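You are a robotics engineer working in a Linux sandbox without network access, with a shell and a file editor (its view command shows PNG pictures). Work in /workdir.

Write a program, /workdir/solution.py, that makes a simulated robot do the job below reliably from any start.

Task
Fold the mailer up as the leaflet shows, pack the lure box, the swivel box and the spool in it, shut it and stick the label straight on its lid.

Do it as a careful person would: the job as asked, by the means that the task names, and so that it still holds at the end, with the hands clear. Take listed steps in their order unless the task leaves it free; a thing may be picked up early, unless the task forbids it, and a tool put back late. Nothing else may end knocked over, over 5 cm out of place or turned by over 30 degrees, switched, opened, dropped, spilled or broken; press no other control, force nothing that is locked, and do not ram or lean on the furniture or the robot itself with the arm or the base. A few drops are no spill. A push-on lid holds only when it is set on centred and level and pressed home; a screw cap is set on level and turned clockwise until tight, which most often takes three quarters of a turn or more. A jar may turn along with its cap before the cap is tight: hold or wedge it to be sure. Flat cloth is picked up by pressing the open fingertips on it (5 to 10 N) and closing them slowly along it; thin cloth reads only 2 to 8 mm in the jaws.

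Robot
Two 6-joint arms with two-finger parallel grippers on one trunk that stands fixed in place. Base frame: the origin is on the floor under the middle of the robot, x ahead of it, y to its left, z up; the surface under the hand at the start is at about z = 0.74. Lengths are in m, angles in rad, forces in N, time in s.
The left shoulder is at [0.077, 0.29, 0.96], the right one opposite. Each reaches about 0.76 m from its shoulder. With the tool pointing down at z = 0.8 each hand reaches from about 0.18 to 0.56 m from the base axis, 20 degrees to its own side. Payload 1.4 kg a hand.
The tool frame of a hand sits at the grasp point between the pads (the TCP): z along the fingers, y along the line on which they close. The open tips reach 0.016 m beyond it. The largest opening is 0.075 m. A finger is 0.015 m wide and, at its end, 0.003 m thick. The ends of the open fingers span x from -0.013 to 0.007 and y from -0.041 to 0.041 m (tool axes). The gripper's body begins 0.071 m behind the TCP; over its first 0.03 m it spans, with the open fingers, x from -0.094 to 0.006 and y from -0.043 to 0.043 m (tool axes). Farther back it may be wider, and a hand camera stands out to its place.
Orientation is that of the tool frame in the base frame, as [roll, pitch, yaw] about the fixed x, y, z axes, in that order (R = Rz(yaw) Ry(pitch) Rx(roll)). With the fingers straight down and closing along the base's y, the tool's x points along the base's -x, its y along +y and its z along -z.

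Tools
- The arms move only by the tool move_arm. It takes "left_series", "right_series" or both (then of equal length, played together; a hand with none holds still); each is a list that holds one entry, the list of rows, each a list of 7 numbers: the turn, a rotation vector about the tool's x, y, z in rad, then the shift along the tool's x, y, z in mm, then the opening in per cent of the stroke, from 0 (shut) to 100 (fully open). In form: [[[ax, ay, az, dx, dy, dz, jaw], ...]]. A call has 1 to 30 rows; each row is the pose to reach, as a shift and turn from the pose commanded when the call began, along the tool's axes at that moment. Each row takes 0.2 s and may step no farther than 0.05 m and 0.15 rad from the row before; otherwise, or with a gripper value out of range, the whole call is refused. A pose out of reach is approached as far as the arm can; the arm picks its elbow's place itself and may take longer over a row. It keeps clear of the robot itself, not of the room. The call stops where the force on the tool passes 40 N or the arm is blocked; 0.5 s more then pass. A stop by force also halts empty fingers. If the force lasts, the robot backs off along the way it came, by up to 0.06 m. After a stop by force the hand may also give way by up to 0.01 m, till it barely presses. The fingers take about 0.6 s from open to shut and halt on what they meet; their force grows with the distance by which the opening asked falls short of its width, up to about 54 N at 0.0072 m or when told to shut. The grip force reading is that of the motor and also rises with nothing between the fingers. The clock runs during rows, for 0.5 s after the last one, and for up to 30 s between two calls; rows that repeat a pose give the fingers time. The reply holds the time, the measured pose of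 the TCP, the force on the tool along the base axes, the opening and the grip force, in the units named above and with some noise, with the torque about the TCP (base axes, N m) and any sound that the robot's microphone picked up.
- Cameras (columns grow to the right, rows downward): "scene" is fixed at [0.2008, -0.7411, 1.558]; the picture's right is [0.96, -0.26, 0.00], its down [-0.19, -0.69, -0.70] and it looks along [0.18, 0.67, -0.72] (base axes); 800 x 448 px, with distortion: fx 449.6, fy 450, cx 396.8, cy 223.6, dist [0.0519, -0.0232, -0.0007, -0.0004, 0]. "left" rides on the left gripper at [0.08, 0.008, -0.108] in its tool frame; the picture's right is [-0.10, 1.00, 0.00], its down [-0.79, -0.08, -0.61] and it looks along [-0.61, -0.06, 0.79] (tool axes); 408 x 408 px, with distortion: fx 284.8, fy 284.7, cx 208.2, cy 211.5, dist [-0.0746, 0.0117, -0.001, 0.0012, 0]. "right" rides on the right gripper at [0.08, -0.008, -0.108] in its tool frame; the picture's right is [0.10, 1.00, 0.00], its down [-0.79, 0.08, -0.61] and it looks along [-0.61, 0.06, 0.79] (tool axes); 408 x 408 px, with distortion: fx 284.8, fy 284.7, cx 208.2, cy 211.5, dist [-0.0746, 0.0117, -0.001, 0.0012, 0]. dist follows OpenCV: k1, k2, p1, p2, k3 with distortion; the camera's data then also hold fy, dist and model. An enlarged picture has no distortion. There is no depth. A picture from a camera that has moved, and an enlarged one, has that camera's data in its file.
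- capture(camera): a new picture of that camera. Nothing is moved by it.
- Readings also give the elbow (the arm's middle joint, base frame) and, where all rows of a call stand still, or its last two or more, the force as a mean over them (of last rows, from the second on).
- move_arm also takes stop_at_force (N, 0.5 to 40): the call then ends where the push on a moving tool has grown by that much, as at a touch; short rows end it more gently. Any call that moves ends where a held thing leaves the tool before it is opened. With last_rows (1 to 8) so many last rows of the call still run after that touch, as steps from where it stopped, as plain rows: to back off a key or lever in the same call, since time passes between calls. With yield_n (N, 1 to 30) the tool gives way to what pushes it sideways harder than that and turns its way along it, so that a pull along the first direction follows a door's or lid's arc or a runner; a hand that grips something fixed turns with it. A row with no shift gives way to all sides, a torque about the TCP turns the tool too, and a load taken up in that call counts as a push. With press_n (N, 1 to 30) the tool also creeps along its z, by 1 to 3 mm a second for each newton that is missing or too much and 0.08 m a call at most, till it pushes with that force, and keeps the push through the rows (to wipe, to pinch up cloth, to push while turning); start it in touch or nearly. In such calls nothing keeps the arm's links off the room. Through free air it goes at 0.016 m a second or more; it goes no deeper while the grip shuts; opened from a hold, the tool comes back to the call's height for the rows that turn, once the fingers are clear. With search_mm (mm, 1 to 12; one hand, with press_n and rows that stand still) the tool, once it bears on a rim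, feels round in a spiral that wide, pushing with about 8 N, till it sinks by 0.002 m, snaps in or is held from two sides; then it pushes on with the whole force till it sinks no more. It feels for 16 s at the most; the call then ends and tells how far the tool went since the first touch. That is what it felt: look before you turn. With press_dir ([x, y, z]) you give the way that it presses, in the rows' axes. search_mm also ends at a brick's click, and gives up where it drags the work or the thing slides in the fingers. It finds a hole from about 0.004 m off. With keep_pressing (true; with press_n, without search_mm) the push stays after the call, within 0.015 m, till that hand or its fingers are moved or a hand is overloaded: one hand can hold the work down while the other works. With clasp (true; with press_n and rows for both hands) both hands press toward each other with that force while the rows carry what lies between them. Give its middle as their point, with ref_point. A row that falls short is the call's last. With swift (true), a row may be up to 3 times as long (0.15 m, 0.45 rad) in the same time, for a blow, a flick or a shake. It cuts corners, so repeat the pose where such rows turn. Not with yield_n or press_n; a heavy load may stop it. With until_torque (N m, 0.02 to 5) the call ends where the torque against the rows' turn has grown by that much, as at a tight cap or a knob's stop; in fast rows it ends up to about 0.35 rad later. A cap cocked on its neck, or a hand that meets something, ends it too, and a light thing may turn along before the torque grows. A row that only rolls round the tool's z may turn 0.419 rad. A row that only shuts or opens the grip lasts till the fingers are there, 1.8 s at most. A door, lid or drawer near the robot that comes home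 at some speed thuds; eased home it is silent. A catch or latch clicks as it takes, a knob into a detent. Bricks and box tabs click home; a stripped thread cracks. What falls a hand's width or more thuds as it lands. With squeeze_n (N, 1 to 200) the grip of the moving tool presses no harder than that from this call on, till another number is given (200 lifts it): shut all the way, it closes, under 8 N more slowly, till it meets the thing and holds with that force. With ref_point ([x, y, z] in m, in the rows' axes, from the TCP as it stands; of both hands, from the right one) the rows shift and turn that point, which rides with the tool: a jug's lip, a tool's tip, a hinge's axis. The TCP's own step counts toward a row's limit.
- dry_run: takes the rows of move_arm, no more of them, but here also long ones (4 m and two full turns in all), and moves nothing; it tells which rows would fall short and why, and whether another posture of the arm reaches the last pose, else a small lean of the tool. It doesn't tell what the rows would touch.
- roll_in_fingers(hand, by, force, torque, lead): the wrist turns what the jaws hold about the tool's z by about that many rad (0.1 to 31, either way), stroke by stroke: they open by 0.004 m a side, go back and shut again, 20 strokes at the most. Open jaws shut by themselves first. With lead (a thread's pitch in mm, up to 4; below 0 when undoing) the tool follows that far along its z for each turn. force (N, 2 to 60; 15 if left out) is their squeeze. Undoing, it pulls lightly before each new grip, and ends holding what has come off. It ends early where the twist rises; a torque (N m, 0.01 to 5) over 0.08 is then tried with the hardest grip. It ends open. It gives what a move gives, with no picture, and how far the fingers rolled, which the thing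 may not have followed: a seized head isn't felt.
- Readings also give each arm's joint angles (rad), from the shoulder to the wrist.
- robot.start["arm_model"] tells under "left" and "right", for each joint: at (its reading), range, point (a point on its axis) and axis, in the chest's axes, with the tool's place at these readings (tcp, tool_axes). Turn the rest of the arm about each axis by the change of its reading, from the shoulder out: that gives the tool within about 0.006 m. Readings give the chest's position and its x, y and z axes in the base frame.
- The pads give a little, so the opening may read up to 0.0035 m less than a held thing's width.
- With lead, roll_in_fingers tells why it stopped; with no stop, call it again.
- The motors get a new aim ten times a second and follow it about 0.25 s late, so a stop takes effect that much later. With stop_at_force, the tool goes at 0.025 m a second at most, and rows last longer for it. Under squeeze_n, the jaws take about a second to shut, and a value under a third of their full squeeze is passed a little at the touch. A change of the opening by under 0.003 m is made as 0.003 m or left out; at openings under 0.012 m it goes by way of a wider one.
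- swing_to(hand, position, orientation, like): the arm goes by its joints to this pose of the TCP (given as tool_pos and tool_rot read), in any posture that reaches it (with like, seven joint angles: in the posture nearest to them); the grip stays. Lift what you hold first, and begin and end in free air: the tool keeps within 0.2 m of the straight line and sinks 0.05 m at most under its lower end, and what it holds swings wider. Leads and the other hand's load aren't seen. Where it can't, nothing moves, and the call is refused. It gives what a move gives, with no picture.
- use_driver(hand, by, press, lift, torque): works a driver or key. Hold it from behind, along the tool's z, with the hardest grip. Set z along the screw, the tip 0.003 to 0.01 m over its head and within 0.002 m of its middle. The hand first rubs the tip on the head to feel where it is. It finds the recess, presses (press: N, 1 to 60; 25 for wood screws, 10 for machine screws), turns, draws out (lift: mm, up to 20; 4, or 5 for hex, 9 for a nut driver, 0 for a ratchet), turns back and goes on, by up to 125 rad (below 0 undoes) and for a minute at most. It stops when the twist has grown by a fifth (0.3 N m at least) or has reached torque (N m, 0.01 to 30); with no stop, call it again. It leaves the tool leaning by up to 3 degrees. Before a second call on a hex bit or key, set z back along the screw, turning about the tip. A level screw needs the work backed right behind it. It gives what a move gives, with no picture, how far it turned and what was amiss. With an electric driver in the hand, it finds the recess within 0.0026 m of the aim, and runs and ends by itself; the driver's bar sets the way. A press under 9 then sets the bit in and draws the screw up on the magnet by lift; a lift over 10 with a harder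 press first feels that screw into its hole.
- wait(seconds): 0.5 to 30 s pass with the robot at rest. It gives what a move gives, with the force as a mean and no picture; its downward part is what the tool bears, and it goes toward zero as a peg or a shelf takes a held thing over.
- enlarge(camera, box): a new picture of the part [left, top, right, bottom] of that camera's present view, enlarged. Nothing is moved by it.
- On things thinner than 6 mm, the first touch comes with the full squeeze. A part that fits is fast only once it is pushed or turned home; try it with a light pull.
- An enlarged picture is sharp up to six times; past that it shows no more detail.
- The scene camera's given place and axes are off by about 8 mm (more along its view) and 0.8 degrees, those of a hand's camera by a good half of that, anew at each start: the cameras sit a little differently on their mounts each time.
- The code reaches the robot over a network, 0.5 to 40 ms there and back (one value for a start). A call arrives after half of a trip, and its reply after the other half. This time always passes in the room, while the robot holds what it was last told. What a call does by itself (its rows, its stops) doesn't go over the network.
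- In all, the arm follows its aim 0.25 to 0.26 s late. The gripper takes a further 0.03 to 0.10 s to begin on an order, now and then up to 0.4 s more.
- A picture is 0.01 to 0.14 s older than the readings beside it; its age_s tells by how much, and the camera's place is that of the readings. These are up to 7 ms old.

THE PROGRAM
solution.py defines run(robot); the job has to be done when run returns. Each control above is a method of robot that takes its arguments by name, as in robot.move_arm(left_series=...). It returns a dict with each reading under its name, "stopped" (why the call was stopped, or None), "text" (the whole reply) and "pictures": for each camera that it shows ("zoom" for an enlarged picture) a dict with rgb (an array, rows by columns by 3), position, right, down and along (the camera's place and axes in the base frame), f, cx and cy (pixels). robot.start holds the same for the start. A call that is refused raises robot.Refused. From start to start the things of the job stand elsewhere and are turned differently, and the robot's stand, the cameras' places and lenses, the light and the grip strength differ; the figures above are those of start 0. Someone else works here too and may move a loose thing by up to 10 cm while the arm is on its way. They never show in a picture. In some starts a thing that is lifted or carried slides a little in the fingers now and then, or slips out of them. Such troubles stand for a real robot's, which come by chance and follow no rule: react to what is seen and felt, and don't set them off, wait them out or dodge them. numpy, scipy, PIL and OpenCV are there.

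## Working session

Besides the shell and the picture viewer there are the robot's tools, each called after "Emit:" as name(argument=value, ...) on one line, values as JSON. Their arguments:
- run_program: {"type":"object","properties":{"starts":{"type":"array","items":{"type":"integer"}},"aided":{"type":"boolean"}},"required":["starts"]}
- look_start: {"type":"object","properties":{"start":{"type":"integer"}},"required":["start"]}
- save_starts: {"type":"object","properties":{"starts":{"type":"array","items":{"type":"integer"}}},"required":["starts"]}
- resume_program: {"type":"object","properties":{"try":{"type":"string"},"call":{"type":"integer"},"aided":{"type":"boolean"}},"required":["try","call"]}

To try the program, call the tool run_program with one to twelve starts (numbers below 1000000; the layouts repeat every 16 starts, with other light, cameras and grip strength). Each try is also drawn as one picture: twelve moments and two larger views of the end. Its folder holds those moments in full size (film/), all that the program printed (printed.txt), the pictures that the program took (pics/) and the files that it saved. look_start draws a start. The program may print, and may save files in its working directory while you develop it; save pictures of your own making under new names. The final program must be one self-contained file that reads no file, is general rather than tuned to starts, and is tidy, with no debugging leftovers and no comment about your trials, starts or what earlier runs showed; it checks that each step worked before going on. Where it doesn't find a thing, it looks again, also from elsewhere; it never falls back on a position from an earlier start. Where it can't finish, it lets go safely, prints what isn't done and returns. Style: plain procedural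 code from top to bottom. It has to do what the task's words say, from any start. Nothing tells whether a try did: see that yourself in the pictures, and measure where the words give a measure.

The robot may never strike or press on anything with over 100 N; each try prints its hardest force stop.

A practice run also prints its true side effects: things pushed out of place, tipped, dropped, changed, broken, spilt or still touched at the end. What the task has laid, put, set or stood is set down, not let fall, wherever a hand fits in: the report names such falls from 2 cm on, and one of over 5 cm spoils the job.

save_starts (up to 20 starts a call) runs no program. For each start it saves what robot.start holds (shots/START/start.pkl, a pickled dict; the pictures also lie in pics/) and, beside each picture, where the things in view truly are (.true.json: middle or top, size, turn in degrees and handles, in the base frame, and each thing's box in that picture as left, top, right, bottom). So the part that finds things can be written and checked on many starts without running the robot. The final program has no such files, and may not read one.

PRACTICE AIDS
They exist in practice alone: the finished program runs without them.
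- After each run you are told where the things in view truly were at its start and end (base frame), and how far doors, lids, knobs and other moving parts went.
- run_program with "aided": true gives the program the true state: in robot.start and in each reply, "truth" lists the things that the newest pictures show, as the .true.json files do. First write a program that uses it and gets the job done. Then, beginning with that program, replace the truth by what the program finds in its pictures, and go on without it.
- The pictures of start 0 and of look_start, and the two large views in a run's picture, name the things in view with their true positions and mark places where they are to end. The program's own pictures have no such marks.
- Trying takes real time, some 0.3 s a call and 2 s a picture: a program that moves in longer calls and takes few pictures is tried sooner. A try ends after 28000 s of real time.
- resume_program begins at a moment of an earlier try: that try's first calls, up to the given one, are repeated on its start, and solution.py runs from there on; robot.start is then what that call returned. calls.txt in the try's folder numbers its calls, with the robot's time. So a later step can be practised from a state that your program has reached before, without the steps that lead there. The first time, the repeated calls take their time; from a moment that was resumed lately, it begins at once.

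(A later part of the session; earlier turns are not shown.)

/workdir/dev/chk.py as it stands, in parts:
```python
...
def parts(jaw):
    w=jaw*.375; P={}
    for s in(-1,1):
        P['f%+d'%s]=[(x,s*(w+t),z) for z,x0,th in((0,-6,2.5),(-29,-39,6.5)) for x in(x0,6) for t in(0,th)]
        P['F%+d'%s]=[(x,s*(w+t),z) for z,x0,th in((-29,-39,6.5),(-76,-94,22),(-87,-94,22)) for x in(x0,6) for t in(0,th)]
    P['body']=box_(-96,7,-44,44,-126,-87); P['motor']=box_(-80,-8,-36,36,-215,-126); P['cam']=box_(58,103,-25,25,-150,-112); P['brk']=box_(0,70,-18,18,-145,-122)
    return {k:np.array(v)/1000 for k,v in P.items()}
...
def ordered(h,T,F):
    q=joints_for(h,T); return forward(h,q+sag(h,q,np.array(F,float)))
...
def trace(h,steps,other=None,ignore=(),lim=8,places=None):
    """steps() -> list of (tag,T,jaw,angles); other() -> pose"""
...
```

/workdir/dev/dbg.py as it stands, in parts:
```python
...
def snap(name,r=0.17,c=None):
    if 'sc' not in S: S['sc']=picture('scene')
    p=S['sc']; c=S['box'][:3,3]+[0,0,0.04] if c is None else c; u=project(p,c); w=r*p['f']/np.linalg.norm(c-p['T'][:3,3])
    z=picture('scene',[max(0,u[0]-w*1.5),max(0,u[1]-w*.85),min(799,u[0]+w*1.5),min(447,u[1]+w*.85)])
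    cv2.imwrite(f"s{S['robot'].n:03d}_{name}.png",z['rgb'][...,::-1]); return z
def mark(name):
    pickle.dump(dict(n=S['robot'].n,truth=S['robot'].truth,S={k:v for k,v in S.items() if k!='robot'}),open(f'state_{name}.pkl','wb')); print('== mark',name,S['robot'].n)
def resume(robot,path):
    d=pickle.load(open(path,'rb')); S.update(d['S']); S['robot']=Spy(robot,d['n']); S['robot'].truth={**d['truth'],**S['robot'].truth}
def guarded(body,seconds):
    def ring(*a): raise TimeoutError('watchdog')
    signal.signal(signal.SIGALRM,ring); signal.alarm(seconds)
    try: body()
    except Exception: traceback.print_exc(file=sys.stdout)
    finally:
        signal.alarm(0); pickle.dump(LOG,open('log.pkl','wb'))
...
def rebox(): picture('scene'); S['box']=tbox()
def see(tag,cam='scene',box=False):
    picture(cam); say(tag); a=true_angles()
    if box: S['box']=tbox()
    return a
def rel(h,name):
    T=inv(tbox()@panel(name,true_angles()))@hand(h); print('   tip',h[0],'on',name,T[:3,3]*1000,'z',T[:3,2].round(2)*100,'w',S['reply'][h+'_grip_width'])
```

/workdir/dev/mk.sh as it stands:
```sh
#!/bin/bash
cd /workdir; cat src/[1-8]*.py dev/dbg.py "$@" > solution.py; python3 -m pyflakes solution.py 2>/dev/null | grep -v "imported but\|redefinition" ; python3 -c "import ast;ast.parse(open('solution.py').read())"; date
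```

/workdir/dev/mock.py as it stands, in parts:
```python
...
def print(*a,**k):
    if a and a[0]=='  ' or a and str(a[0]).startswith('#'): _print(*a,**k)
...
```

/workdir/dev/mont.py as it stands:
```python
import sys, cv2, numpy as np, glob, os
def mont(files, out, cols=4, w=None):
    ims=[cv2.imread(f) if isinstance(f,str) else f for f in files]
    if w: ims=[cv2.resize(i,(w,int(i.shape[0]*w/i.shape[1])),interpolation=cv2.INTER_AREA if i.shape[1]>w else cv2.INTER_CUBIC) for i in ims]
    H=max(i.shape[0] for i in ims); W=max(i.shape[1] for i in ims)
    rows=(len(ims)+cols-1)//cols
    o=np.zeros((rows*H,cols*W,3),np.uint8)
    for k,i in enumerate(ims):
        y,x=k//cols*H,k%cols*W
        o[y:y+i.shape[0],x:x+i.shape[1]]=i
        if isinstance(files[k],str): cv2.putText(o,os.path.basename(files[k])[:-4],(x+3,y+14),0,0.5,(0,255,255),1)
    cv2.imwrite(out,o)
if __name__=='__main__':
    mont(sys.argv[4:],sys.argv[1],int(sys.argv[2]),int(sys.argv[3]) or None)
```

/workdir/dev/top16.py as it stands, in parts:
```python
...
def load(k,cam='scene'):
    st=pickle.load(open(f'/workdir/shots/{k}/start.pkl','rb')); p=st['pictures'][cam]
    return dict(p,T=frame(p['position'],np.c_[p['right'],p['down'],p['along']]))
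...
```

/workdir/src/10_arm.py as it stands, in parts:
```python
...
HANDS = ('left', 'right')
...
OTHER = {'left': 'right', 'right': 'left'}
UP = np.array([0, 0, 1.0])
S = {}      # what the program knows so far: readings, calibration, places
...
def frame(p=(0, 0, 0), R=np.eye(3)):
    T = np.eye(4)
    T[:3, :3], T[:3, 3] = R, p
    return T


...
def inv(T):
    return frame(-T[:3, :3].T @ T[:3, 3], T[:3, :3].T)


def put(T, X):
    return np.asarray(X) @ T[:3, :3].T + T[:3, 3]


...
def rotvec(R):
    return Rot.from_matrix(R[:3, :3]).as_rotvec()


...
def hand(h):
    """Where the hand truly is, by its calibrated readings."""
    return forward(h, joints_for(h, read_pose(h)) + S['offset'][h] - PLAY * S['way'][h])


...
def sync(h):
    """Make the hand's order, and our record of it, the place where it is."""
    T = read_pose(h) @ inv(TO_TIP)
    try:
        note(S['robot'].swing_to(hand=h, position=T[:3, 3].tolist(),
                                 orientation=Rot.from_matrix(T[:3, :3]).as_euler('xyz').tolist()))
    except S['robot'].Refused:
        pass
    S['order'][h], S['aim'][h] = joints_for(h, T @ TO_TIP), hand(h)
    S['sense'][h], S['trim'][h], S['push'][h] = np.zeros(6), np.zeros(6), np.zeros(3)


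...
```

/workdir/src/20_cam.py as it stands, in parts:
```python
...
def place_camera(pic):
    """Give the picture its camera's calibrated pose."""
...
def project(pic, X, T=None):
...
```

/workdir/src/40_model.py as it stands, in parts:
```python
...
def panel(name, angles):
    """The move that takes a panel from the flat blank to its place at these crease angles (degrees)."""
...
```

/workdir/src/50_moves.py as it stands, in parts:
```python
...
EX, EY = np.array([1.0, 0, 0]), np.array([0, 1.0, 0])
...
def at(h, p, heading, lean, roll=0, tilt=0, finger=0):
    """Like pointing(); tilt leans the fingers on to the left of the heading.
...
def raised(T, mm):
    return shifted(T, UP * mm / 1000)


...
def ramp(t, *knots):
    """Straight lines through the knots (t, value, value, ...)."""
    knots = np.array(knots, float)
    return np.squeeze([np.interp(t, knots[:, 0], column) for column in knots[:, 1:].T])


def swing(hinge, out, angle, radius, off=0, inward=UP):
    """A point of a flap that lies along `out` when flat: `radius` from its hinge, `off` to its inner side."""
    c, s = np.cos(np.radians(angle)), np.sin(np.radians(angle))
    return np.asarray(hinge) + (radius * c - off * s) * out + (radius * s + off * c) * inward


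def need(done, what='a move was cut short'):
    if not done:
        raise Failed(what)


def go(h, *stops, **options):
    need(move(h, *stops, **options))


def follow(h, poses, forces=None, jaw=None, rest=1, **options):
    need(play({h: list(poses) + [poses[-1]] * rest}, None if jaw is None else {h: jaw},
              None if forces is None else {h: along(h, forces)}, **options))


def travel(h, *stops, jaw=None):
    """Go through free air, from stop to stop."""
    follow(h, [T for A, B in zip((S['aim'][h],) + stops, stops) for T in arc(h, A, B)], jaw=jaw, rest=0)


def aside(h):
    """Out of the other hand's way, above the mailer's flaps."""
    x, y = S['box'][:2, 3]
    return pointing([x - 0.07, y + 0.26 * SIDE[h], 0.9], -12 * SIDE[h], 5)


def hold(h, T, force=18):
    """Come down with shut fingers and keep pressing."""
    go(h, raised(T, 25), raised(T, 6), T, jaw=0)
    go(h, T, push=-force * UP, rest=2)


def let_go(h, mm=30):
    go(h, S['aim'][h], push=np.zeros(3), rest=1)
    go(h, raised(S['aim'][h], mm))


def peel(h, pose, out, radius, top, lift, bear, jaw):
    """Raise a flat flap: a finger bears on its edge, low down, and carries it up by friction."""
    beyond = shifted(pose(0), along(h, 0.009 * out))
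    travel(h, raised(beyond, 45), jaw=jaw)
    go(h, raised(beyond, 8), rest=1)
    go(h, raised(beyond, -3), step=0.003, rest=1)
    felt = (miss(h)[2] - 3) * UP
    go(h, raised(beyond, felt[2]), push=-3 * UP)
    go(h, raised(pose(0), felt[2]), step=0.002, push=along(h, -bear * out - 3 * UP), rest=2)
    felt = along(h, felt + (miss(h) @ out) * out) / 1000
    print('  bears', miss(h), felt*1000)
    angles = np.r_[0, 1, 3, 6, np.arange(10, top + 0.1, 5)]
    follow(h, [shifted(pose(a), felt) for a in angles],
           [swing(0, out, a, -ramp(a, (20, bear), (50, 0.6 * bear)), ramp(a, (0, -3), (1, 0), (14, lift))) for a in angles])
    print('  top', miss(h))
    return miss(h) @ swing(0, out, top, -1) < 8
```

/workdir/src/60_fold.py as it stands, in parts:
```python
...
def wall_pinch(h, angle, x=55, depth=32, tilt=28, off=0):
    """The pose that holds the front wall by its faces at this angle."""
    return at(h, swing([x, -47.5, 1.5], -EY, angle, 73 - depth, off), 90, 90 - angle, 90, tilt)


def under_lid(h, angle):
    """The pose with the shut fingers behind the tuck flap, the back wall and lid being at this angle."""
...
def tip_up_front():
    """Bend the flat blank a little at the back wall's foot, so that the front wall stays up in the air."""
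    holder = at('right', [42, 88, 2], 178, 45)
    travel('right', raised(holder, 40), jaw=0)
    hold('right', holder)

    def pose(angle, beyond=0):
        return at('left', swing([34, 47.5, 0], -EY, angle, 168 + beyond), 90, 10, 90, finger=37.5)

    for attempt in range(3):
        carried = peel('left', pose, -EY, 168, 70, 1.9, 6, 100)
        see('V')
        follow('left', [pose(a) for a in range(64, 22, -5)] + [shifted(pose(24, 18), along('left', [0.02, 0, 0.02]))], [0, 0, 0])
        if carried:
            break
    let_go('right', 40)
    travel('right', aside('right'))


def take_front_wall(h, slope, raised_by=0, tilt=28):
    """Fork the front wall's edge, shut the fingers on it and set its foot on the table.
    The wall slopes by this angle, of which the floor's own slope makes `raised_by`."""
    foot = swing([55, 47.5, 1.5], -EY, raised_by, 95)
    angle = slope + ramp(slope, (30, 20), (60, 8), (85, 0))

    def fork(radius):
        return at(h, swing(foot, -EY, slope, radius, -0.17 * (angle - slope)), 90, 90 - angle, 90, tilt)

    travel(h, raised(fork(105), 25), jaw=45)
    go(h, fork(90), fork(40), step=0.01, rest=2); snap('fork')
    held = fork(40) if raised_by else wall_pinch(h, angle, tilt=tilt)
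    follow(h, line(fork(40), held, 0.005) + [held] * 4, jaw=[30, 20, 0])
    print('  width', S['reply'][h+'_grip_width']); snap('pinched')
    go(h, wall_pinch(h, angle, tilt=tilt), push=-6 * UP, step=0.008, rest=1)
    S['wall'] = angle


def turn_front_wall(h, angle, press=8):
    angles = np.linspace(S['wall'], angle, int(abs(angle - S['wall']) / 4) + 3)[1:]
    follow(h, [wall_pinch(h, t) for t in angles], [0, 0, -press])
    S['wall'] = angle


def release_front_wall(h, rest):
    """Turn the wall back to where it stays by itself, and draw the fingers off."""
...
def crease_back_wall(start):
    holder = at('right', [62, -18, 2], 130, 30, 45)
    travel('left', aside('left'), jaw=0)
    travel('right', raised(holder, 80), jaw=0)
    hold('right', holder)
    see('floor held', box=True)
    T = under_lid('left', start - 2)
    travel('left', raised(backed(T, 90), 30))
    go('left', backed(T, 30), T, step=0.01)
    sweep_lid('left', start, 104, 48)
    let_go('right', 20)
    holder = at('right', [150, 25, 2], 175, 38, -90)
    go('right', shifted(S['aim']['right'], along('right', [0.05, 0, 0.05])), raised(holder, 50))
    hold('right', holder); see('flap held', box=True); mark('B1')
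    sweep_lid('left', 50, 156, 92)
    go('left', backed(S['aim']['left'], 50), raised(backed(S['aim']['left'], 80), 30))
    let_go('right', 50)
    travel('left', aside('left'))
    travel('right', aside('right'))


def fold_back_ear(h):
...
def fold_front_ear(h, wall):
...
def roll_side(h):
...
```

Emit:
resume_program(try="034_start0", call=77, aided=true)

```text
start 0: the program ran to its end; ended at 209 s after 36 calls; force stops 0; side effects: tackle mailer back is still touched; tackle mailer lid is still touched; tackle mailer right side is still touched; picture: runs/035_start0/film.png
truly, at the start (base frame, m): mailer middle [0.403, -0.021, 0.741], turned -100.0 degrees; lure box middle [0.64, 0.154, 0.748], turned 14.0 degrees; mailer inside top [0.407, -0.022, 0.743], turned -100.0 degrees; swivel box middle [0.357, 0.381, 0.748], turned -87.0 degrees; spool middle [0.608, 0.283, 0.748], turned -90.0 degrees; label middle [0.443, -0.424, 0.815], turned -69.0 degrees; mailer left front ear middle [0.34, 0.102, 0.741], turned to -0.0 degrees (shut 90.0, open 0.0); mailer right front ear middle [0.303, -0.116, 0.741], turned to -0.0 degrees (shut 90.0, open 0.0); mailer front wall middle [0.32, -0.007, 0.741], turned to -0.0 degrees (shut 90.0, open 0.0); mailer left outer wall middle [0.425, 0.107, 0.741], turned to -0.0 degrees (shut 90.0, open 0.0); mailer left wall top middle [0.432, 0.147, 0.741], turned to 0.0 degrees (shut 90.0, open 0.0); mailer left inner wall middle [0.438, 0.185, 0.741], turned to 0.0 degrees (shut 90.0, open 0.0); mailer right outer wall middle [0.381, -0.149, 0.741], turned to -0.0 degrees (shut 90.0, open 0.0); mailer right wall top middle [0.374, -0.188, 0.741], turned to 0.0 degrees (shut 90.0, open 0.0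); mailer right inner wall middle [0.368, -0.227, 0.741], turned to 0.0 degrees (shut 90.0, open 0.0); mailer left back ear middle [0.503, 0.074, 0.741], turned to 0.0 degrees (shut 90.0, open 0.0)
truly, at the end (base frame, m): mailer middle [0.489, -0.008, 0.742], turned -97.0 degrees; lure box middle [0.645, 0.169, 0.748], turned -1.0 degrees; mailer inside top [0.493, -0.008, 0.743], turned -97.0 degrees; swivel box middle [0.357, 0.381, 0.748], turned -87.0 degrees; spool middle [0.608, 0.283, 0.748], turned -90.0 degrees; label middle [0.443, -0.424, 0.815], turned -69.0 degrees; mailer right wall top middle [0.468, -0.176, 0.742], turned to 0.9 degrees (shut 90.0, open 0.0); mailer right outer wall middle [0.473, -0.137, 0.741], turned to -0.0 degrees (shut 90.0, open 0.0); mailer lid middle [0.462, -0.004, 0.834], turned to 1.0 degrees (shut 90.0, open 0.0); mailer right back ear middle [0.501, -0.121, 0.769], turned to -0.8 degrees (shut 90.0, open 0.0); mailer back wall middle [0.514, -0.011, 0.77], turned to 128.6 degrees (shut 90.0, open 0.0); mailer right inner wall middle [0.463, -0.215, 0.742], turned to -0.0 degrees (shut 90.0, open 0.0); mailer right lid wing middle [0.45, -0.112, 0.833], turned to 0.2 degrees (shut 90.0, open 0.0); mailer left lid wing middle [0.477, 0.103, 0.833], turned to 0.0 degrees (shut 90.0, open 0.0); mailer front wall middle [0.406, 0.003, 0.742], turned to 1.0 degrees (shut 90.0, open 0.0); mailer tuck flap middle [0.413, 0.002, 0.895], turned to -0.0 degrees (shut 90.0, open 0.0)
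truly, parts that move: mailer left front ear turns from 90 (shut) to 0 (open) degrees: -0 at the start, -0 to -0 on the way, 0 at the end; mailer right front ear turns from 90 (shut) to 0 (open) degrees: -0 at the start, -0 to -0 on the way, 0 at the end; mailer front wall turns from 90 (shut) to 0 (open) degrees: -0 at the start, -0.4 to 6 on the way, 1 at the end; mailer left outer wall turns from 90 (shut) to 0 (open) degrees: -0 at the start, -0 to 1.9 on the way, 0 at the end; mailer left wall top turns from 90 (shut) to 0 (open) degrees: 0 at the start, 0 to 0 on the way, -0 at the end; mailer left inner wall turns from 90 (shut) to 0 (open) degrees: 0 at the start, 0 to 0 on the way, -0 at the end; mailer right outer wall turns from 90 (shut) to 0 (open) degrees: -0 at the start, -0.1 to 2.7 on the way, -0 at the end; mailer right wall top turns from 90 (shut) to 0 (open) degrees: 0 at the start, 0 to 0.9 on the way, 0.9 at the end
[78] V: M(448,5,766,y-90,t30) F=1 B=30 lO=1 rO=1
  width 0.0
[86] set: M(490,-8,765,y-95,t29) F=1 B~=29 lO=1
   tip l on front [ -72.9 -147.4    2.1] z [ 53.  50. -69.] w 0.0
[88] bent: M(490,-8,765,y-95,t29) F=1 B=29 lO=1
   tip l on front [ -75.1 -125.7   16.3] z [ 40.   7. -91.] w 0.0
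[94] let go: M(490,-8,765,y-95,t29) F=1 B~=29 lO=1
== mark P 94
[99] floor held: M(488,-5,741,y-95,t0) F=1 B=27
[103] lid top: M(492,-7,741,y-98,t0) F=1 B=88 Lid=6
[111] flap held: M(491,-8,742,y-98,t0) F~=1 B~=45 Lid=1
== mark B1 111
  ! 112 stopped in row 29 (left hand): the arm was blocked; the commanded pose is now the measured one []
Traceback (most recent call last):
  File "solution.py", line 834, in guarded
    try: body()
         ~~~~^^
  File "solution.py", line 882, in body
    crease_back_wall(a); a=see('back free',box=True); snap('back'); mark('B')
    ~~~~~~~~~~~~~~~~^^^
  File "solution.py", line 743, in crease_back_wall
    sweep_lid('left', 50, 156, 92)
    ~~~~~~~~~^^^^^^^^^^^^^^^^^^^^^
  File "solution.py", line 724, in sweep_lid
    follow(h, [under_lid(h, t) for t in angles], [force(t) for t in angles])
    ~~~~~~^^^^^^^^^^^^^^^^^^^^^^^^^^^^^^^^^^^^^^^^^^^^^^^^^^^^^^^^^^^^^^^^^^
  File "solution.py", line 587, in follow
    need(play({h: list(poses) + [poses[-1]] * rest}, None if jaw is None else {h: jaw},
    ~~~~^^^^^^^^^^^^^^^^^^^^^^^^^^^^^^^^^^^^^^^^^^^^^^^^^^^^^^^^^^^^^^^^^^^^^^^^^^^^^^^
  File "solution.py", line 579, in need
    raise Failed(what)
<run_path>.Failed: a move was cut short
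```

```bash
cd /workdir; ls runs/035_start0/*.png; python3 dev/mont.py v/m.png 2 700 runs/034_start0/s081_fork.png runs/035_start0/s0*_fork.png; python3 - <<'E'
import pickle
exec(open('/workdir/dev/chk.py').read())
L=pickle.load(open('/workdir/runs/035_start0/log.pkl','rb'))
d=pickle.load(open('/workdir/runs/034_start0/state_V.pkl','rb')); S.update(d['S'])
for e in L[:8]:
    S['reply']=e['r']; M=S['box']
    print(e['n'],e['name'],(inv(M)@hand('left'))[:3,3]*1000,(inv(M)@e['aim']['left'])[:3,3]*1000,e['r']['left_grip_width'], [ (t['name'],t.get('centre')) for t in e['r'].get('truth',[]) if t['name'] in('mailer','mailer front wall')])
print(M)
E
```

```text
runs/035_start0/film.png
runs/035_start0/s082_fork.png
runs/035_start0/s084_pinched.png
runs/035_start0/s089_bent.png
runs/035_start0/s104_lid.pngTraceback (most recent call last):
  File "<stdin>", line 7, in <module>
  File "<string>", line 128, in hand
  File "<string>", line 123, in read_pose
KeyError: 'left_tool_pos'
```

View /workdir/v/m.png

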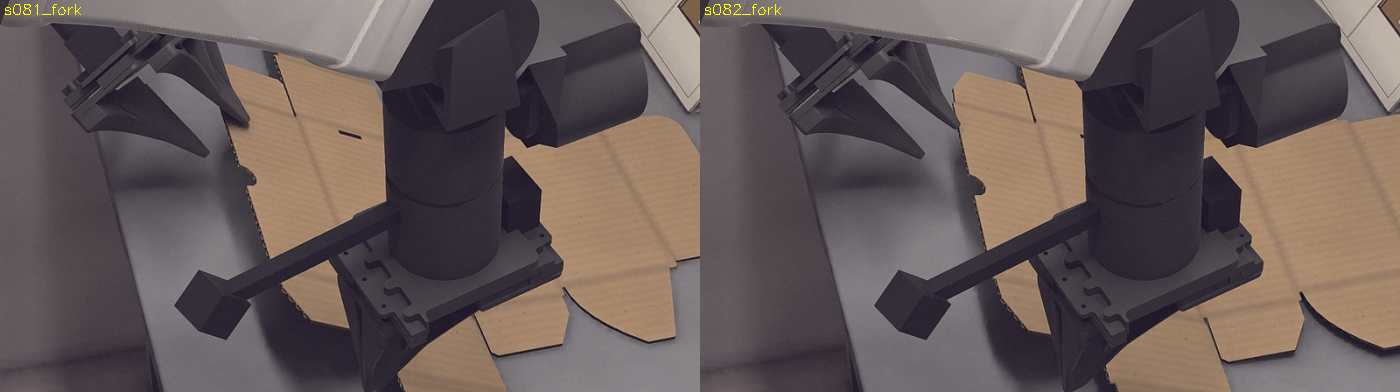

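```bash
cd /workdir; python3 - <<'E'
import pickle
exec(open('/workdir/dev/chk.py').read())
L=pickle.load(open('/workdir/runs/035_start0/log.pkl','rb'))
d=pickle.load(open('/workdir/runs/034_start0/state_V.pkl','rb')); S.update(d['S'])
for e in L[:8]:
    M=S['box']
    if 'left_tool_pos' in e['r']:
        S['reply']=e['r']; print(e['n'],e['name'],(inv(M)@hand('left'))[:3,3]*1000,(inv(M)@e['aim']['left'])[:3,3]*1000,e['r']['left_grip_width'], np.degrees(rotvec(inv(hand('left'))@e['aim']['left'])))
    print('    ',[ (t['name'],t.get('centre'),t.get('now')) for t in e['r'].get('truth',[]) if t['name'] in('mailer','mailer front wall','mailer back wall','mailer lid','mailer tuck flap')])
print(M[:3,3]*1000); print({h:np.degrees(S['offset'][h]) for h in HANDS})
print([t for t in L[0]['r']['truth'] if t['name']=='mailer front wall'])
E
```

```text
     [('mailer', [0.448, 0.005, 0.766], None), ('mailer front wall', [0.376, 0.005, 0.808], 1.2), ('mailer back wall', [0.525, 0.005, 0.742], 29.8)]
79 move_arm [ -58.4 -130.4  118.2] [ -55.  -127.7  122.9] 0.0333 [-1.4 -1.   0.5]
     [('mailer', [0.448, 0.005, 0.766], None), ('mailer front wall', [0.376, 0.005, 0.808], 1.2)]
80 move_arm [-55.  -71.3  64.5] [-55.  -71.3  65.6] 0.0333 [-0.2  0.1  0.1]
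     [('mailer', [0.488, -0.008, 0.761], None), ('mailer front wall', [0.412, -0.001, 0.796], 1.1), ('mailer back wall', [0.568, -0.015, 0.745], 28.8)]
     [('mailer', [0.488, -0.008, 0.761], None), ('mailer front wall', [0.412, -0.001, 0.796], 1.1), ('mailer back wall', [0.568, -0.015, 0.745], 28.8)]
     [('mailer', [0.488, -0.008, 0.761], None), ('mailer front wall', [0.412, -0.001, 0.796], 1.1), ('mailer back wall', [0.568, -0.015, 0.745], 28.8)]
83 move_arm [-52.9 -69.   65.9] [-55.  -71.3  65.6] 0.0 [ 0.   0.8 -0.2]
     [('mailer', [0.49, -0.008, 0.765], None), ('mailer front wall', [0.418, -0.002, 0.806], 1.1), ('mailer back wall', [0.568, -0.015, 0.742], 28.9)]
     [('mailer', [0.49, -0.008, 0.765], None), ('mailer front wall', [0.418, -0.002, 0.806], 1.1), ('mailer back wall', [0.568, -0.015, 0.742], 28.9)]
85 move_arm [-73.5 -98.5   2.9] [-55.  -74.   32.8] 0.0 [-6.7 -3.3  1.5]
     [('mailer', [0.49, -0.008, 0.765], None), ('mailer front wall', [0.418, -0.002, 0.806], 1.1)]
[440.1   1.5 740. ]
{'left': array([-0. , -0.2,  0.6, -0.7, -1.2,  1. ]), 'right': array([-2.1,  0.2,  0.2,  1.8, -1.9,  1.8])}
[{'name': 'mailer front wall', 'centre': [0.376, 0.005, 0.808], 'moves': 'turns', 'axis': [0.0, 1.0, 0.0], 'pivot': [0.407, 0.005, 0.79], 'now': 1.2, 'shut_open': [90.0, 0.0]}]
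```

```bash
cd /workdir; python3 - <<'E'
import pickle
exec(open('/workdir/dev/chk.py').read())
L=pickle.load(open('/workdir/runs/035_start0/log.pkl','rb'))
d=pickle.load(open('/workdir/runs/034_start0/state_V.pkl','rb')); S.update(d['S'])
print([(e['n'],e['name'],list(e['pics'] or [])) for e in L[:8]])
e=[e for e in L if e['n']==80][0]; S['reply']=e['r']; H=hand('left')
pic=[e for e in L if e['n']==82][0]['pics']['zoom']
axes = Rot.from_matrix(np.c_[pic['right'], pic['down'], pic['along']]).as_matrix()
pic=place_camera(dict(pic,camera='scene',given=frame(pic['position'],axes)))
im=pic['rgb'][...,::-1].copy()
for k,v in parts(44.4).items():
    for p in project(pic,put(H,v)): cv2.circle(im,tuple(int(x) for x in p),2,(0,0,255) if k[0]=='f' else (0,255,0),-1)
print(im.shape, put(inv(S['box'])@H,parts(44.4)['f+1'])*1000, put(inv(S['box'])@H,parts(44.4)['f-1'])*1000,put(inv(S['box'])@H,parts(44.4)['cam'])*1000)
cv2.imwrite('/workdir/v/m.png',cv2.resize(im[:300,:400],None,fx=2,fy=2))
for n in (79,80):
  for k,p in ([e for e in L if e['n']==n][0]['pics'] or {}).items(): print(n,k)
E
ls runs/035_start0/pics | head -30
```

```text
[(78, 'capture', ['scene']), (79, 'move_arm', []), (80, 'move_arm', []), (81, 'capture', ['scene']), (82, 'enlarge', ['zoom']), (83, 'move_arm', []), (84, 'enlarge', ['zoom']), (85, 'move_arm', [])]
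(448, 800, 3) [[-50.2 -60.9  78.1]
 [-50.2 -59.   79.7]
 [-59.7 -56.2  72.4]
 [-59.7 -54.3  74. ]
 [-42.1 -88.7 111.1]
 [-42.1 -83.7 115.3]
 [-77.5 -70.8  89.9]
 [-77.5 -65.9  94.1]] [[ -50.2  -86.4   56.6]
 [ -50.3  -88.3   55. ]
 [ -59.7  -81.7   51. ]
 [ -59.7  -83.6   49.4]
 [ -42.1 -114.2   89.7]
 [ -42.1 -119.2   85.5]
 [ -77.6  -96.3   68.5]
 [ -77.6 -101.3   64.3]] [[-193.1 -143.3  111.6]
 [-169.7 -124.1   88.7]
 [-193.1 -105.   143.8]
 [-169.6  -85.8  120.8]
 [-228.5 -125.4   90.4]
 [-205.1 -106.2   67.5]
 [-228.5  -87.1  122.5]
 [-205.1  -67.9   99.6]]
103_scene.json
103_scene.png
104_scene.json
104_scene.png
107_scene.json
107_scene.png
108_zoom.json
108_zoom.png
110_zoom.json
110_zoom.png
112_left.json
112_left.png
114_left.json
114_left.png
115_zoom.json
115_zoom.png
121_left.json
121_left.png
127_scene.json
127_scene.png
132_scene.json
132_scene.png
133_zoom.json
133_zoom.png
141_scene.json
141_scene.png
```

View /workdir/v/m.png

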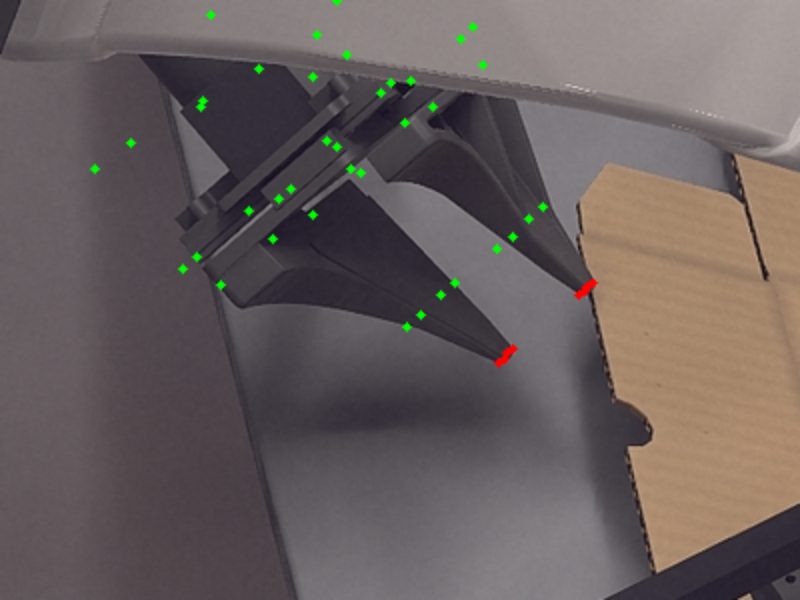

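```bash
cd /workdir; python3 - <<'E'
p='src/60_fold.py'; s=open(p).read()
a=s.index("def take_front_wall"); b=s.index("def turn_front_wall")
s=s[:a]+'''def fork(h, slope, floor, radius, off, opening):
    """The pose with the lower fingertip `off` mm from the front wall, which slopes by one angle, the floor by the other."""
    foot = swing([55, 47.5, 1.5], -EY, floor, 95)
    angle = slope + ramp(slope, (30, 18), (55, 0))
    return at(h, swing(foot, -EY, slope, radius, off), 90, 90 - angle, 90, 38 if floor else 28, 0.375 * opening)


def take_front_wall(h, slope, floor=0):
    """Fork the front wall's edge, shut the fingers on it and set its foot on the table."""
    below = -22 if floor else -15
    travel(h, raised(fork(h, slope, floor, 110, below, 80), 20), jaw=80)
    go(h, fork(h, slope, floor, 95, below - 3, 80), step=0.01, rest=1)
    go(h, fork(h, slope, floor, 41, below, 80), step=0.012, rest=1); snap('fork')
    openings = [65, 50, 35, 22, 0, 0, 0, 0]
    follow(h, [fork(h, slope, floor, 41, ramp(j, (0, -1), (35, -15), (80, below)), j) for j in openings], jaw=openings)
    print('  width', S['reply'][h+'_grip_width']); snap('pinched')
    need(S['reply'][h + '_grip_width'] > 0.0008, 'the fingers missed the front wall')
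    S['wall'] = slope + ramp(slope, (30, 18), (55, 0))
    go(h, wall_pinch(h, S['wall'], tilt=38 if floor else 28), push=-6 * UP, step=0.008, rest=1)


'''+s[b:]
s=s.replace('''    let_go('right', 40)
    travel('right', aside('right'))


def fork''','''

def fork''')
s=s.replace('''    let_go('right', 50)
    travel('left', aside('left'))
    travel('right', aside('right'))
''','''    travel('left', aside('left'))
''')
s=s.replace('''    travel('right', raised(holder, 80), jaw=0)
    hold('right', holder)
    see('floor held\'''','''    let_go('right', 40)
    travel('right', raised(holder, 80), jaw=0)
    hold('right', holder)
    see('floor held\'''')
open(p,'w').write(s)
E
python3 - <<'E'
exec(open('/workdir/dev/chk.py').read())
print('V take')
def rel_(M,ang): return ang
trace('left',lambda:[(f'fork{r}',fork('left',30,30,r,-22,80),80,{}) for r in (110,41)]+[(f'p{a}',wall_pinch('left',a,tilt=t),0,{'front':a}) for a,t in((48,38),(60,28),(80,28),(95,28),(105,28),(120,28))],lambda:ordered('right',at('right',[42,88,2],178,45),[0,0,-18]),ignore=('front',))
print('holder1')
trace('right',lambda:[(f'f{f} b{b}',at('right',[62,-18,2],130,30,45),0,{'front':f,'back':b}) for f in (30,40,45,50,55) for b in (30,102)],None,ignore=('floor',),lim=15)
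print('lid2')
trace('left',lambda:[(f'f{f} b{b}',under_lid('left',b),0,{'front':f,'back':b-8}) for f in (45,55) for b in (140,150,156)],lambda:ordered('right',at('right',[150,25,2],175,38,-90),[0,0,-18]),ignore=('tuck',),lim=15)
print('take2')
trace('left',lambda:[(f'f{f} r{r}',fork('left',f,0,r,o,80),80,{'front':f,'back':75}) for f in (35,45,52) for r,o in ((110,-15),(95,-18),(70,-16),(41,-15))],lambda:ordered('right',at('right',[150,25,2],175,38,-90),[0,0,-18]),lim=15)
S['box']=np.eye(4)
for f in(35,45): 
  for j in (80,35,0): T=fork('left',f,0,41,ramp(j,(0,-1),(35,-15),(80,-15)),j); print(f,j,[ (put(inv(panel('front',{'front':f}))@T,[0,s*j*.375/1000,0])*1000).round() for s in(-1,1)])
E
```

```text
V take
fork110 room(4, 3) ap99 x108 z95 q[-30  90 -55] 
fork41 room(11, 3) ap99 x168 z60 q[-48  80 -63] 
p48 room(8, 3) ap59 x152 z34 q[-68  83 -61] 
p60 room(21, 3) ap99 x187 z53 q[-27  86 -55] 
p80 room(41, 3) ap99 x270 z63 q[  6  72 -57] 
p95 room(53, 4) ap97 x319 z64 q[ 28  63 -60] 
p105 room(36, 4) ap96 x340 z61 q[ 43  59 -62] 
p120 room(8, 4) ap81 x369 z53 q[ 67  53 -67] 
holder1
f30 b30 room(53, 3) ap99 x267 z23 q[ -5  93 -40] 
f30 b102 room(53, 3) ap99 x267 z23 q[ -5  93 -40] 
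f40 b30 room(53, 3) ap99 x267 z23 q[ -5  93 -40] front=body:10 front_ear+1=body:9
f40 b102 room(53, 3) ap99 x267 z23 q[ -5  93 -40] front=body:10 front_ear+1=body:9
f45 b30 room(53, 3) ap99 x267 z23 q[ -5  93 -40] front=body:6 front_ear+1=body:6
f45 b102 room(53, 3) ap99 x267 z23 q[ -5  93 -40] front=body:6 front_ear+1=body:6
f50 b30 room(53, 3) ap99 x267 z23 q[ -5  93 -40] front=body:1 front_ear+1=body:1
f50 b102 room(53, 3) ap99 x267 z23 q[ -5  93 -40] front=body:1 front_ear+1=body:1
f55 b30 room(53, 3) ap99 x267 z23 q[ -5  93 -40] front=body:-2 front_ear+1=body:-1
f55 b102 room(53, 3) ap99 x267 z23 q[ -5  93 -40] front=body:-2 front_ear+1=body:-1
lid2
f45 b140 room(20, 6) ap99 x296 z76 q[ 48  27 -94] lid=F+1:1 wing-1=f+1:6
f45 b150 room(21, 6) ap99 x274 z67 q[ 43  33 -93] lid=F+1:-1 wing-1=f+1:5
f45 b156 room(23, 6) ap99 x261 z62 q[ 37  37 -91] front=f-1:12 lid=f+1:-1 wing-1=f+1:5
f55 b140 room(20, 6) ap99 x296 z76 q[ 48  27 -94] lid=F+1:1 wing-1=f+1:6
f55 b150 room(21, 6) ap99 x274 z67 q[ 43  33 -93] lid=F+1:-1 wing-1=f+1:5
f55 b156 room(23, 6) ap99 x261 z62 q[ 37  37 -91] front=f+1:12 lid=f+1:-1 wing-1=f+1:5
take2
f35 r110 room(8, 3) ap99 x101 z65 q[-32 104 -48] 
f35 r95 room(8, 3) ap99 x112 z54 q[-38 102 -50] 
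f35 r70 room(11, 3) ap99 x133 z42 q[-44  98 -54] front=f-1:13
f35 r41 room(14, 3) ap99 x158 z26 q[-49  95 -57] front=f-1:5 front_ear-1=F-1:8
f45 r110 room(12, 3) ap99 x120 z83 q[-21  99 -50] 
f45 r95 room(12, 3) ap99 x128 z70 q[-27  98 -51] 
f45 r70 room(14, 3) ap99 x148 z54 q[-34  95 -54] front=f-1:14
f45 r41 room(16, 3) ap99 x169 z34 q[-41  92 -57] front=f-1:9 front_ear-1=F-1:10
f52 r110 room(16, 3) ap99 x135 z94 q[-15  96 -51] 
f52 r95 room(15, 3) ap99 x142 z80 q[-20  95 -52] 
f52 r70 room(16, 3) ap99 x159 z61 q[-28  92 -55] front=f-1:14
f52 r41 room(18, 3) ap99 x177 z39 q[-36  90 -57] front=f-1:12 front_ear-1=F-1:12
35 80 [array([-55., -88., -13.]), array([-55., -74.,  45.])]
35 35 [array([-55., -88., -13.]), array([-55., -82.,  12.])]
35 0 [array([-55., -89.,   1.]), array([-55., -89.,   1.])]
45 80 [array([-55., -89., -14.]), array([-55., -81.,  46.])]
45 35 [array([-55., -89., -14.]), array([-55., -85.,  13.])]
45 0 [array([-55., -88.,   1.]), array([-55., -88.,   1.])]
```

```bash
cd /workdir; python3 - <<'E'
p='src/60_fold.py'; s=open(p).read()
s=s.replace('''    travel(h, raised(fork(h, slope, floor, 110, below, 80), 20), jaw=80)
    go(h, fork(h, slope, floor, 95, below - 3, 80), step=0.01, rest=1)''','''    ready = fork(h, slope, floor, 94, below - 3, 80)
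    travel(h, raised(ready, 45), jaw=80)
    go(h, ready, step=0.012, rest=1)''')
open(p,'w').write(s)
E
cat > dev/e23.py <<'E'
def run(robot):
    def body():
        resume(robot,'/workdir/runs/026_start0/state_std.pkl'); rebox()
        for h in HANDS: travel(h,aside(h))
        tip_up_front(); a=see('V',box=True)['back']; mark('V')
        take_front_wall('left',a,a); see('set','left'); rel('left','front'); turn_front_wall('left',88); see('bent','left'); rel('left','front'); snap('bent')
        release_front_wall('left',38); see('let go','left',True); mark('P')
        crease_back_wall(a-3); a=see('back free',box=True); snap('back'); mark('B')
        take_front_wall('left',a['front']); see('set','left'); rel('left','front'); turn_front_wall('left',55); let_go('right',50); travel('right',aside('right')); see('55',box=True); mark('H')
        fold_back_ear('right'); see('bear done'); travel('right',aside('right')); turn_front_wall('left',82); see('82',box=True); mark('E1')
        fold_front_ear('right',82); see('fear done'); travel('right',aside('right')); see('ears',box=True); snap('ears'); mark('E2')
    guarded(body,800)
E
sed -i 's/return miss(h) @ swing(0, out, top, -1) < 8/return miss(h) @ swing(0, out, top, -1) < 10.5/' src/50_moves.py
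dev/mk.sh dev/e23.py
```

```text
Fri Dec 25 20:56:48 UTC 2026
```

Emit:
resume_program(try="026_start0", call=43, aided=true)

```text
start 0: the program ran to its end; ended at 254 s after 102 calls; force stops 0; side effects: tackle mailer front is still touched; picture: runs/036_start0/film.png
truly, at the start (base frame, m): mailer middle [0.403, -0.021, 0.741], turned -100.0 degrees; lure box middle [0.64, 0.154, 0.748], turned 14.0 degrees; mailer inside top [0.407, -0.022, 0.743], turned -100.0 degrees; swivel box middle [0.357, 0.381, 0.748], turned -87.0 degrees; spool middle [0.608, 0.283, 0.748], turned -90.0 degrees; label middle [0.443, -0.424, 0.815], turned -69.0 degrees; mailer left front ear middle [0.34, 0.102, 0.741], turned to -0.0 degrees (shut 90.0, open 0.0); mailer right front ear middle [0.303, -0.116, 0.741], turned to -0.0 degrees (shut 90.0, open 0.0); mailer front wall middle [0.32, -0.007, 0.741], turned to -0.0 degrees (shut 90.0, open 0.0); mailer left outer wall middle [0.425, 0.107, 0.741], turned to -0.0 degrees (shut 90.0, open 0.0); mailer left wall top middle [0.432, 0.147, 0.741], turned to 0.0 degrees (shut 90.0, open 0.0); mailer left inner wall middle [0.438, 0.185, 0.741], turned to 0.0 degrees (shut 90.0, open 0.0); mailer right outer wall middle [0.381, -0.149, 0.741], turned to -0.0 degrees (shut 90.0, open 0.0); mailer right wall top middle [0.374, -0.188, 0.741], turned to 0.0 degrees (shut 90.0, open 0.0); mailer right inner wall middle [0.368, -0.227, 0.741], turned to 0.0 degrees (shut 90.0, open 0.0); mailer left back ear middle [0.503, 0.074, 0.741], turned to 0.0 degrees (shut 90.0, open 0.0)
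truly, at the end (base frame, m): mailer middle [0.446, 0.008, 0.741], turned -86.0 degrees; lure box middle [0.644, 0.171, 0.748], turned -3.0 degrees; mailer inside top [0.45, 0.008, 0.743], turned -86.0 degrees; spool middle [0.608, 0.283, 0.748], turned -90.0 degrees; label middle [0.443, -0.424, 0.815], turned -69.0 degrees; mailer left front ear middle [0.387, 0.115, 0.776], turned to -0.0 degrees (shut 90.0, open 0.0); mailer front wall middle [0.393, 0.004, 0.777], turned to 81.6 degrees (shut 90.0, open 0.0); mailer left outer wall middle [0.438, 0.137, 0.742], turned to 0.5 degrees (shut 90.0, open 0.0); mailer left wall top middle [0.436, 0.177, 0.742], turned to -0.0 degrees (shut 90.0, open 0.0); mailer left back ear middle [0.521, 0.123, 0.748], turned to 0.1 degrees (shut 90.0, open 0.0); mailer right front ear middle [0.42, -0.084, 0.779], turned to 91.2 degrees (shut 90.0, open 0.0); mailer back wall middle [0.53, 0.013, 0.748], turned to 9.9 degrees (shut 90.0, open 0.0); mailer left inner wall middle [0.433, 0.216, 0.742], turned to -0.0 degrees (shut 90.0, open 0.0); mailer right inner wall middle [0.459, -0.201, 0.742], turned to -0.0 degrees (shut 90.0, open 0.0); mailer right outer wall middle [0.454, -0.122, 0.742], turned to 0.0 degrees (shut 90.0, open 0.0); mailer right wall top middle [0.457, -0.162, 0.742], turned to 1.1 degrees (shut 90.0, open 0.0)
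truly, parts that move: mailer left front ear turns from 90 (shut) to 0 (open) degrees: -0 at the start, -0 to -0 on the way, -0 at the end; mailer right front ear turns from 90 (shut) to 0 (open) degrees: -0 at the start, -0 to 167.4 on the way, 91.2 at the end; mailer front wall turns from 90 (shut) to 0 (open) degrees: -0 at the start, -0.4 to 89.7 on the way, 81.6 at the end; mailer left outer wall turns from 90 (shut) to 0 (open) degrees: -0 at the start, -0 to 3 on the way, 0.5 at the end; mailer left wall top turns from 90 (shut) to 0 (open) degrees: 0 at the start, 0 to 0 on the way, -0 at the end; mailer left inner wall turns from 90 (shut) to 0 (open) degrees: 0 at the start, 0 to 0 on the way, -0 at the end; mailer right outer wall turns from 90 (shut) to 0 (open) degrees: -0 at the start, -0.1 to 3.3 on the way, 0 at the end; mailer right wall top turns from 90 (shut) to 0 (open) degrees: 0 at the start, 0 to 1.2 on the way, 1.1 at the end
  bears [1.2 3.5 0.2] [3.5 0.  1. ]
  top [-0.8 13.4 -7.2]
[56] V: M(439,4,743,y-90,t2) B=2
  bears [1.4 5.4 0.9] [5.4 0.  0.9]
  top [-1.1  6.9 -6.3]
[64] V: M(472,5,786,y-90,t69) F=6 B=69 rO=2
[66] V: M(446,5,764,y-90,t28) F=1 B=28 lO=1 rO=2
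== mark V 66
  width 0.0022
[75] set: M(440,4,744,y-90,t3) F=41 B=3 lO=1 rO=1
   tip l on front [-58.1 -88.1   5.8] z [61. 79. -7.] w 0.0022
[77] bent: M(435,-3,742,y-87,t0) F=90
   tip l on front [-61.1 -81.1   1. ] z [50. 87. -3.] w 0.0022
[83] let go: M(437,0,746,y-88,t6) F=44 B=6 rO=1
== mark P 83
[90] floor held: M(442,3,741,y-88,t0) F=44 B=9
[94] lid top: M(442,3,741,y-87,t0) F=44 B=9
[102] flap held: M(443,3,742,y-87,t0) F~=44 B=9 rT=1
== mark B1 102
[104] lid top: M(443,3,742,y-87,t0) F=43 B~=9 rT=1
[109] back free: M(443,3,742,y-87,t0) F=43 B=9 rT=1
== mark B 110
  width 0.0022
[118] set: M(442,3,741,y-87,t0) F=51 B~=9 rT=1
   tip l on front [-60.1 -85.1  -1.3] z [46. 89. -2.] w 0.0022
[123] 55: M(442,3,741,y-87,t0) F=54 B=9 rT=1
== mark H 123
[127] back ear top: M(442,3,741,y-87,t0) F=54 B=8 rT=1
[131] bear done: M(442,3,741,y-87,t0) F=54 B=8 rT=1
[134] 82: M(442,3,741,y-87,t0) F=81 B=8 lW=1 rT=1
== mark E1 134
[138] front ear top: M(446,8,741,y-86,t0) F=81 B=10 lW~=1 rfe=167 rT=1
[142] fear done: M(446,8,741,y-86,t0) F=82 B=10 lW~=1 rfe=91 rT=1
[144] ears: M(446,8,741,y-86,t0) F=82 B=10 lW~=1 rfe=91 rT=1
== mark E2 145
```

```bash
cd /workdir; python3 - <<'E'
p='src/60_fold.py'; s=open(p).read()
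s=s.replace('''    S['wall'] = slope + ramp(slope, (30, 18), (55, 0))
    go(h, wall_pinch(h, S['wall'], tilt=38 if floor else 28), push=-6 * UP, step=0.008, rest=1)
''','''    S['wall'] = slope + ramp(slope, (30, 18), (55, 0))
    if floor:
        stand_aside(OTHER[h])
    go(h, wall_pinch(h, S['wall'], tilt=38 if floor else 28), push=-6 * UP, step=0.008, rest=1)
''')
s=s.replace('''    let_go('right', 40)
    travel('right', raised(holder, 80), jaw=0)''','''    travel('right', raised(holder, 80), jaw=0)''')
open(p,'w').write(s)
p='src/50_moves.py'; s=open(p).read()
s=s.replace('''def peel(''','''def stand_aside(h):
    let_go(h, 45)
    travel(h, aside(h))


def peel(''')
open(p,'w').write(s)
E
cat > dev/e23.py <<'E'
def run(robot):
    def body():
        resume(robot,'/workdir/runs/036_start0/state_V.pkl'); a=see('V',box=True)['back']
        take_front_wall('left',a,a); see('set','left'); turn_front_wall('left',86); see('bent','left')
        release_front_wall('left',38); see('let go','left',True); mark('P')
        crease_back_wall(a-3); a=see('back free',box=True); snap('back'); mark('B')
        take_front_wall('left',a['front']); turn_front_wall('left',55); stand_aside('right'); see('55',box=True); mark('H')
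        fold_back_ear('right'); see('bear done'); travel('right',aside('right')); turn_front_wall('left',82); see('82',box=True); mark('E1')
        fold_front_ear('right',82); travel('right',aside('right')); see('ears',box=True); snap('ears'); mark('E2')
        turn_front_wall('left',90); see('90',box=True); mark('E3')
        roll_side('right'); travel('right',aside('right')); see('end'); snap('end')
    guarded(body,800)
E
dev/mk.sh dev/e23.py
```

```text
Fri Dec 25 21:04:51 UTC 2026
```

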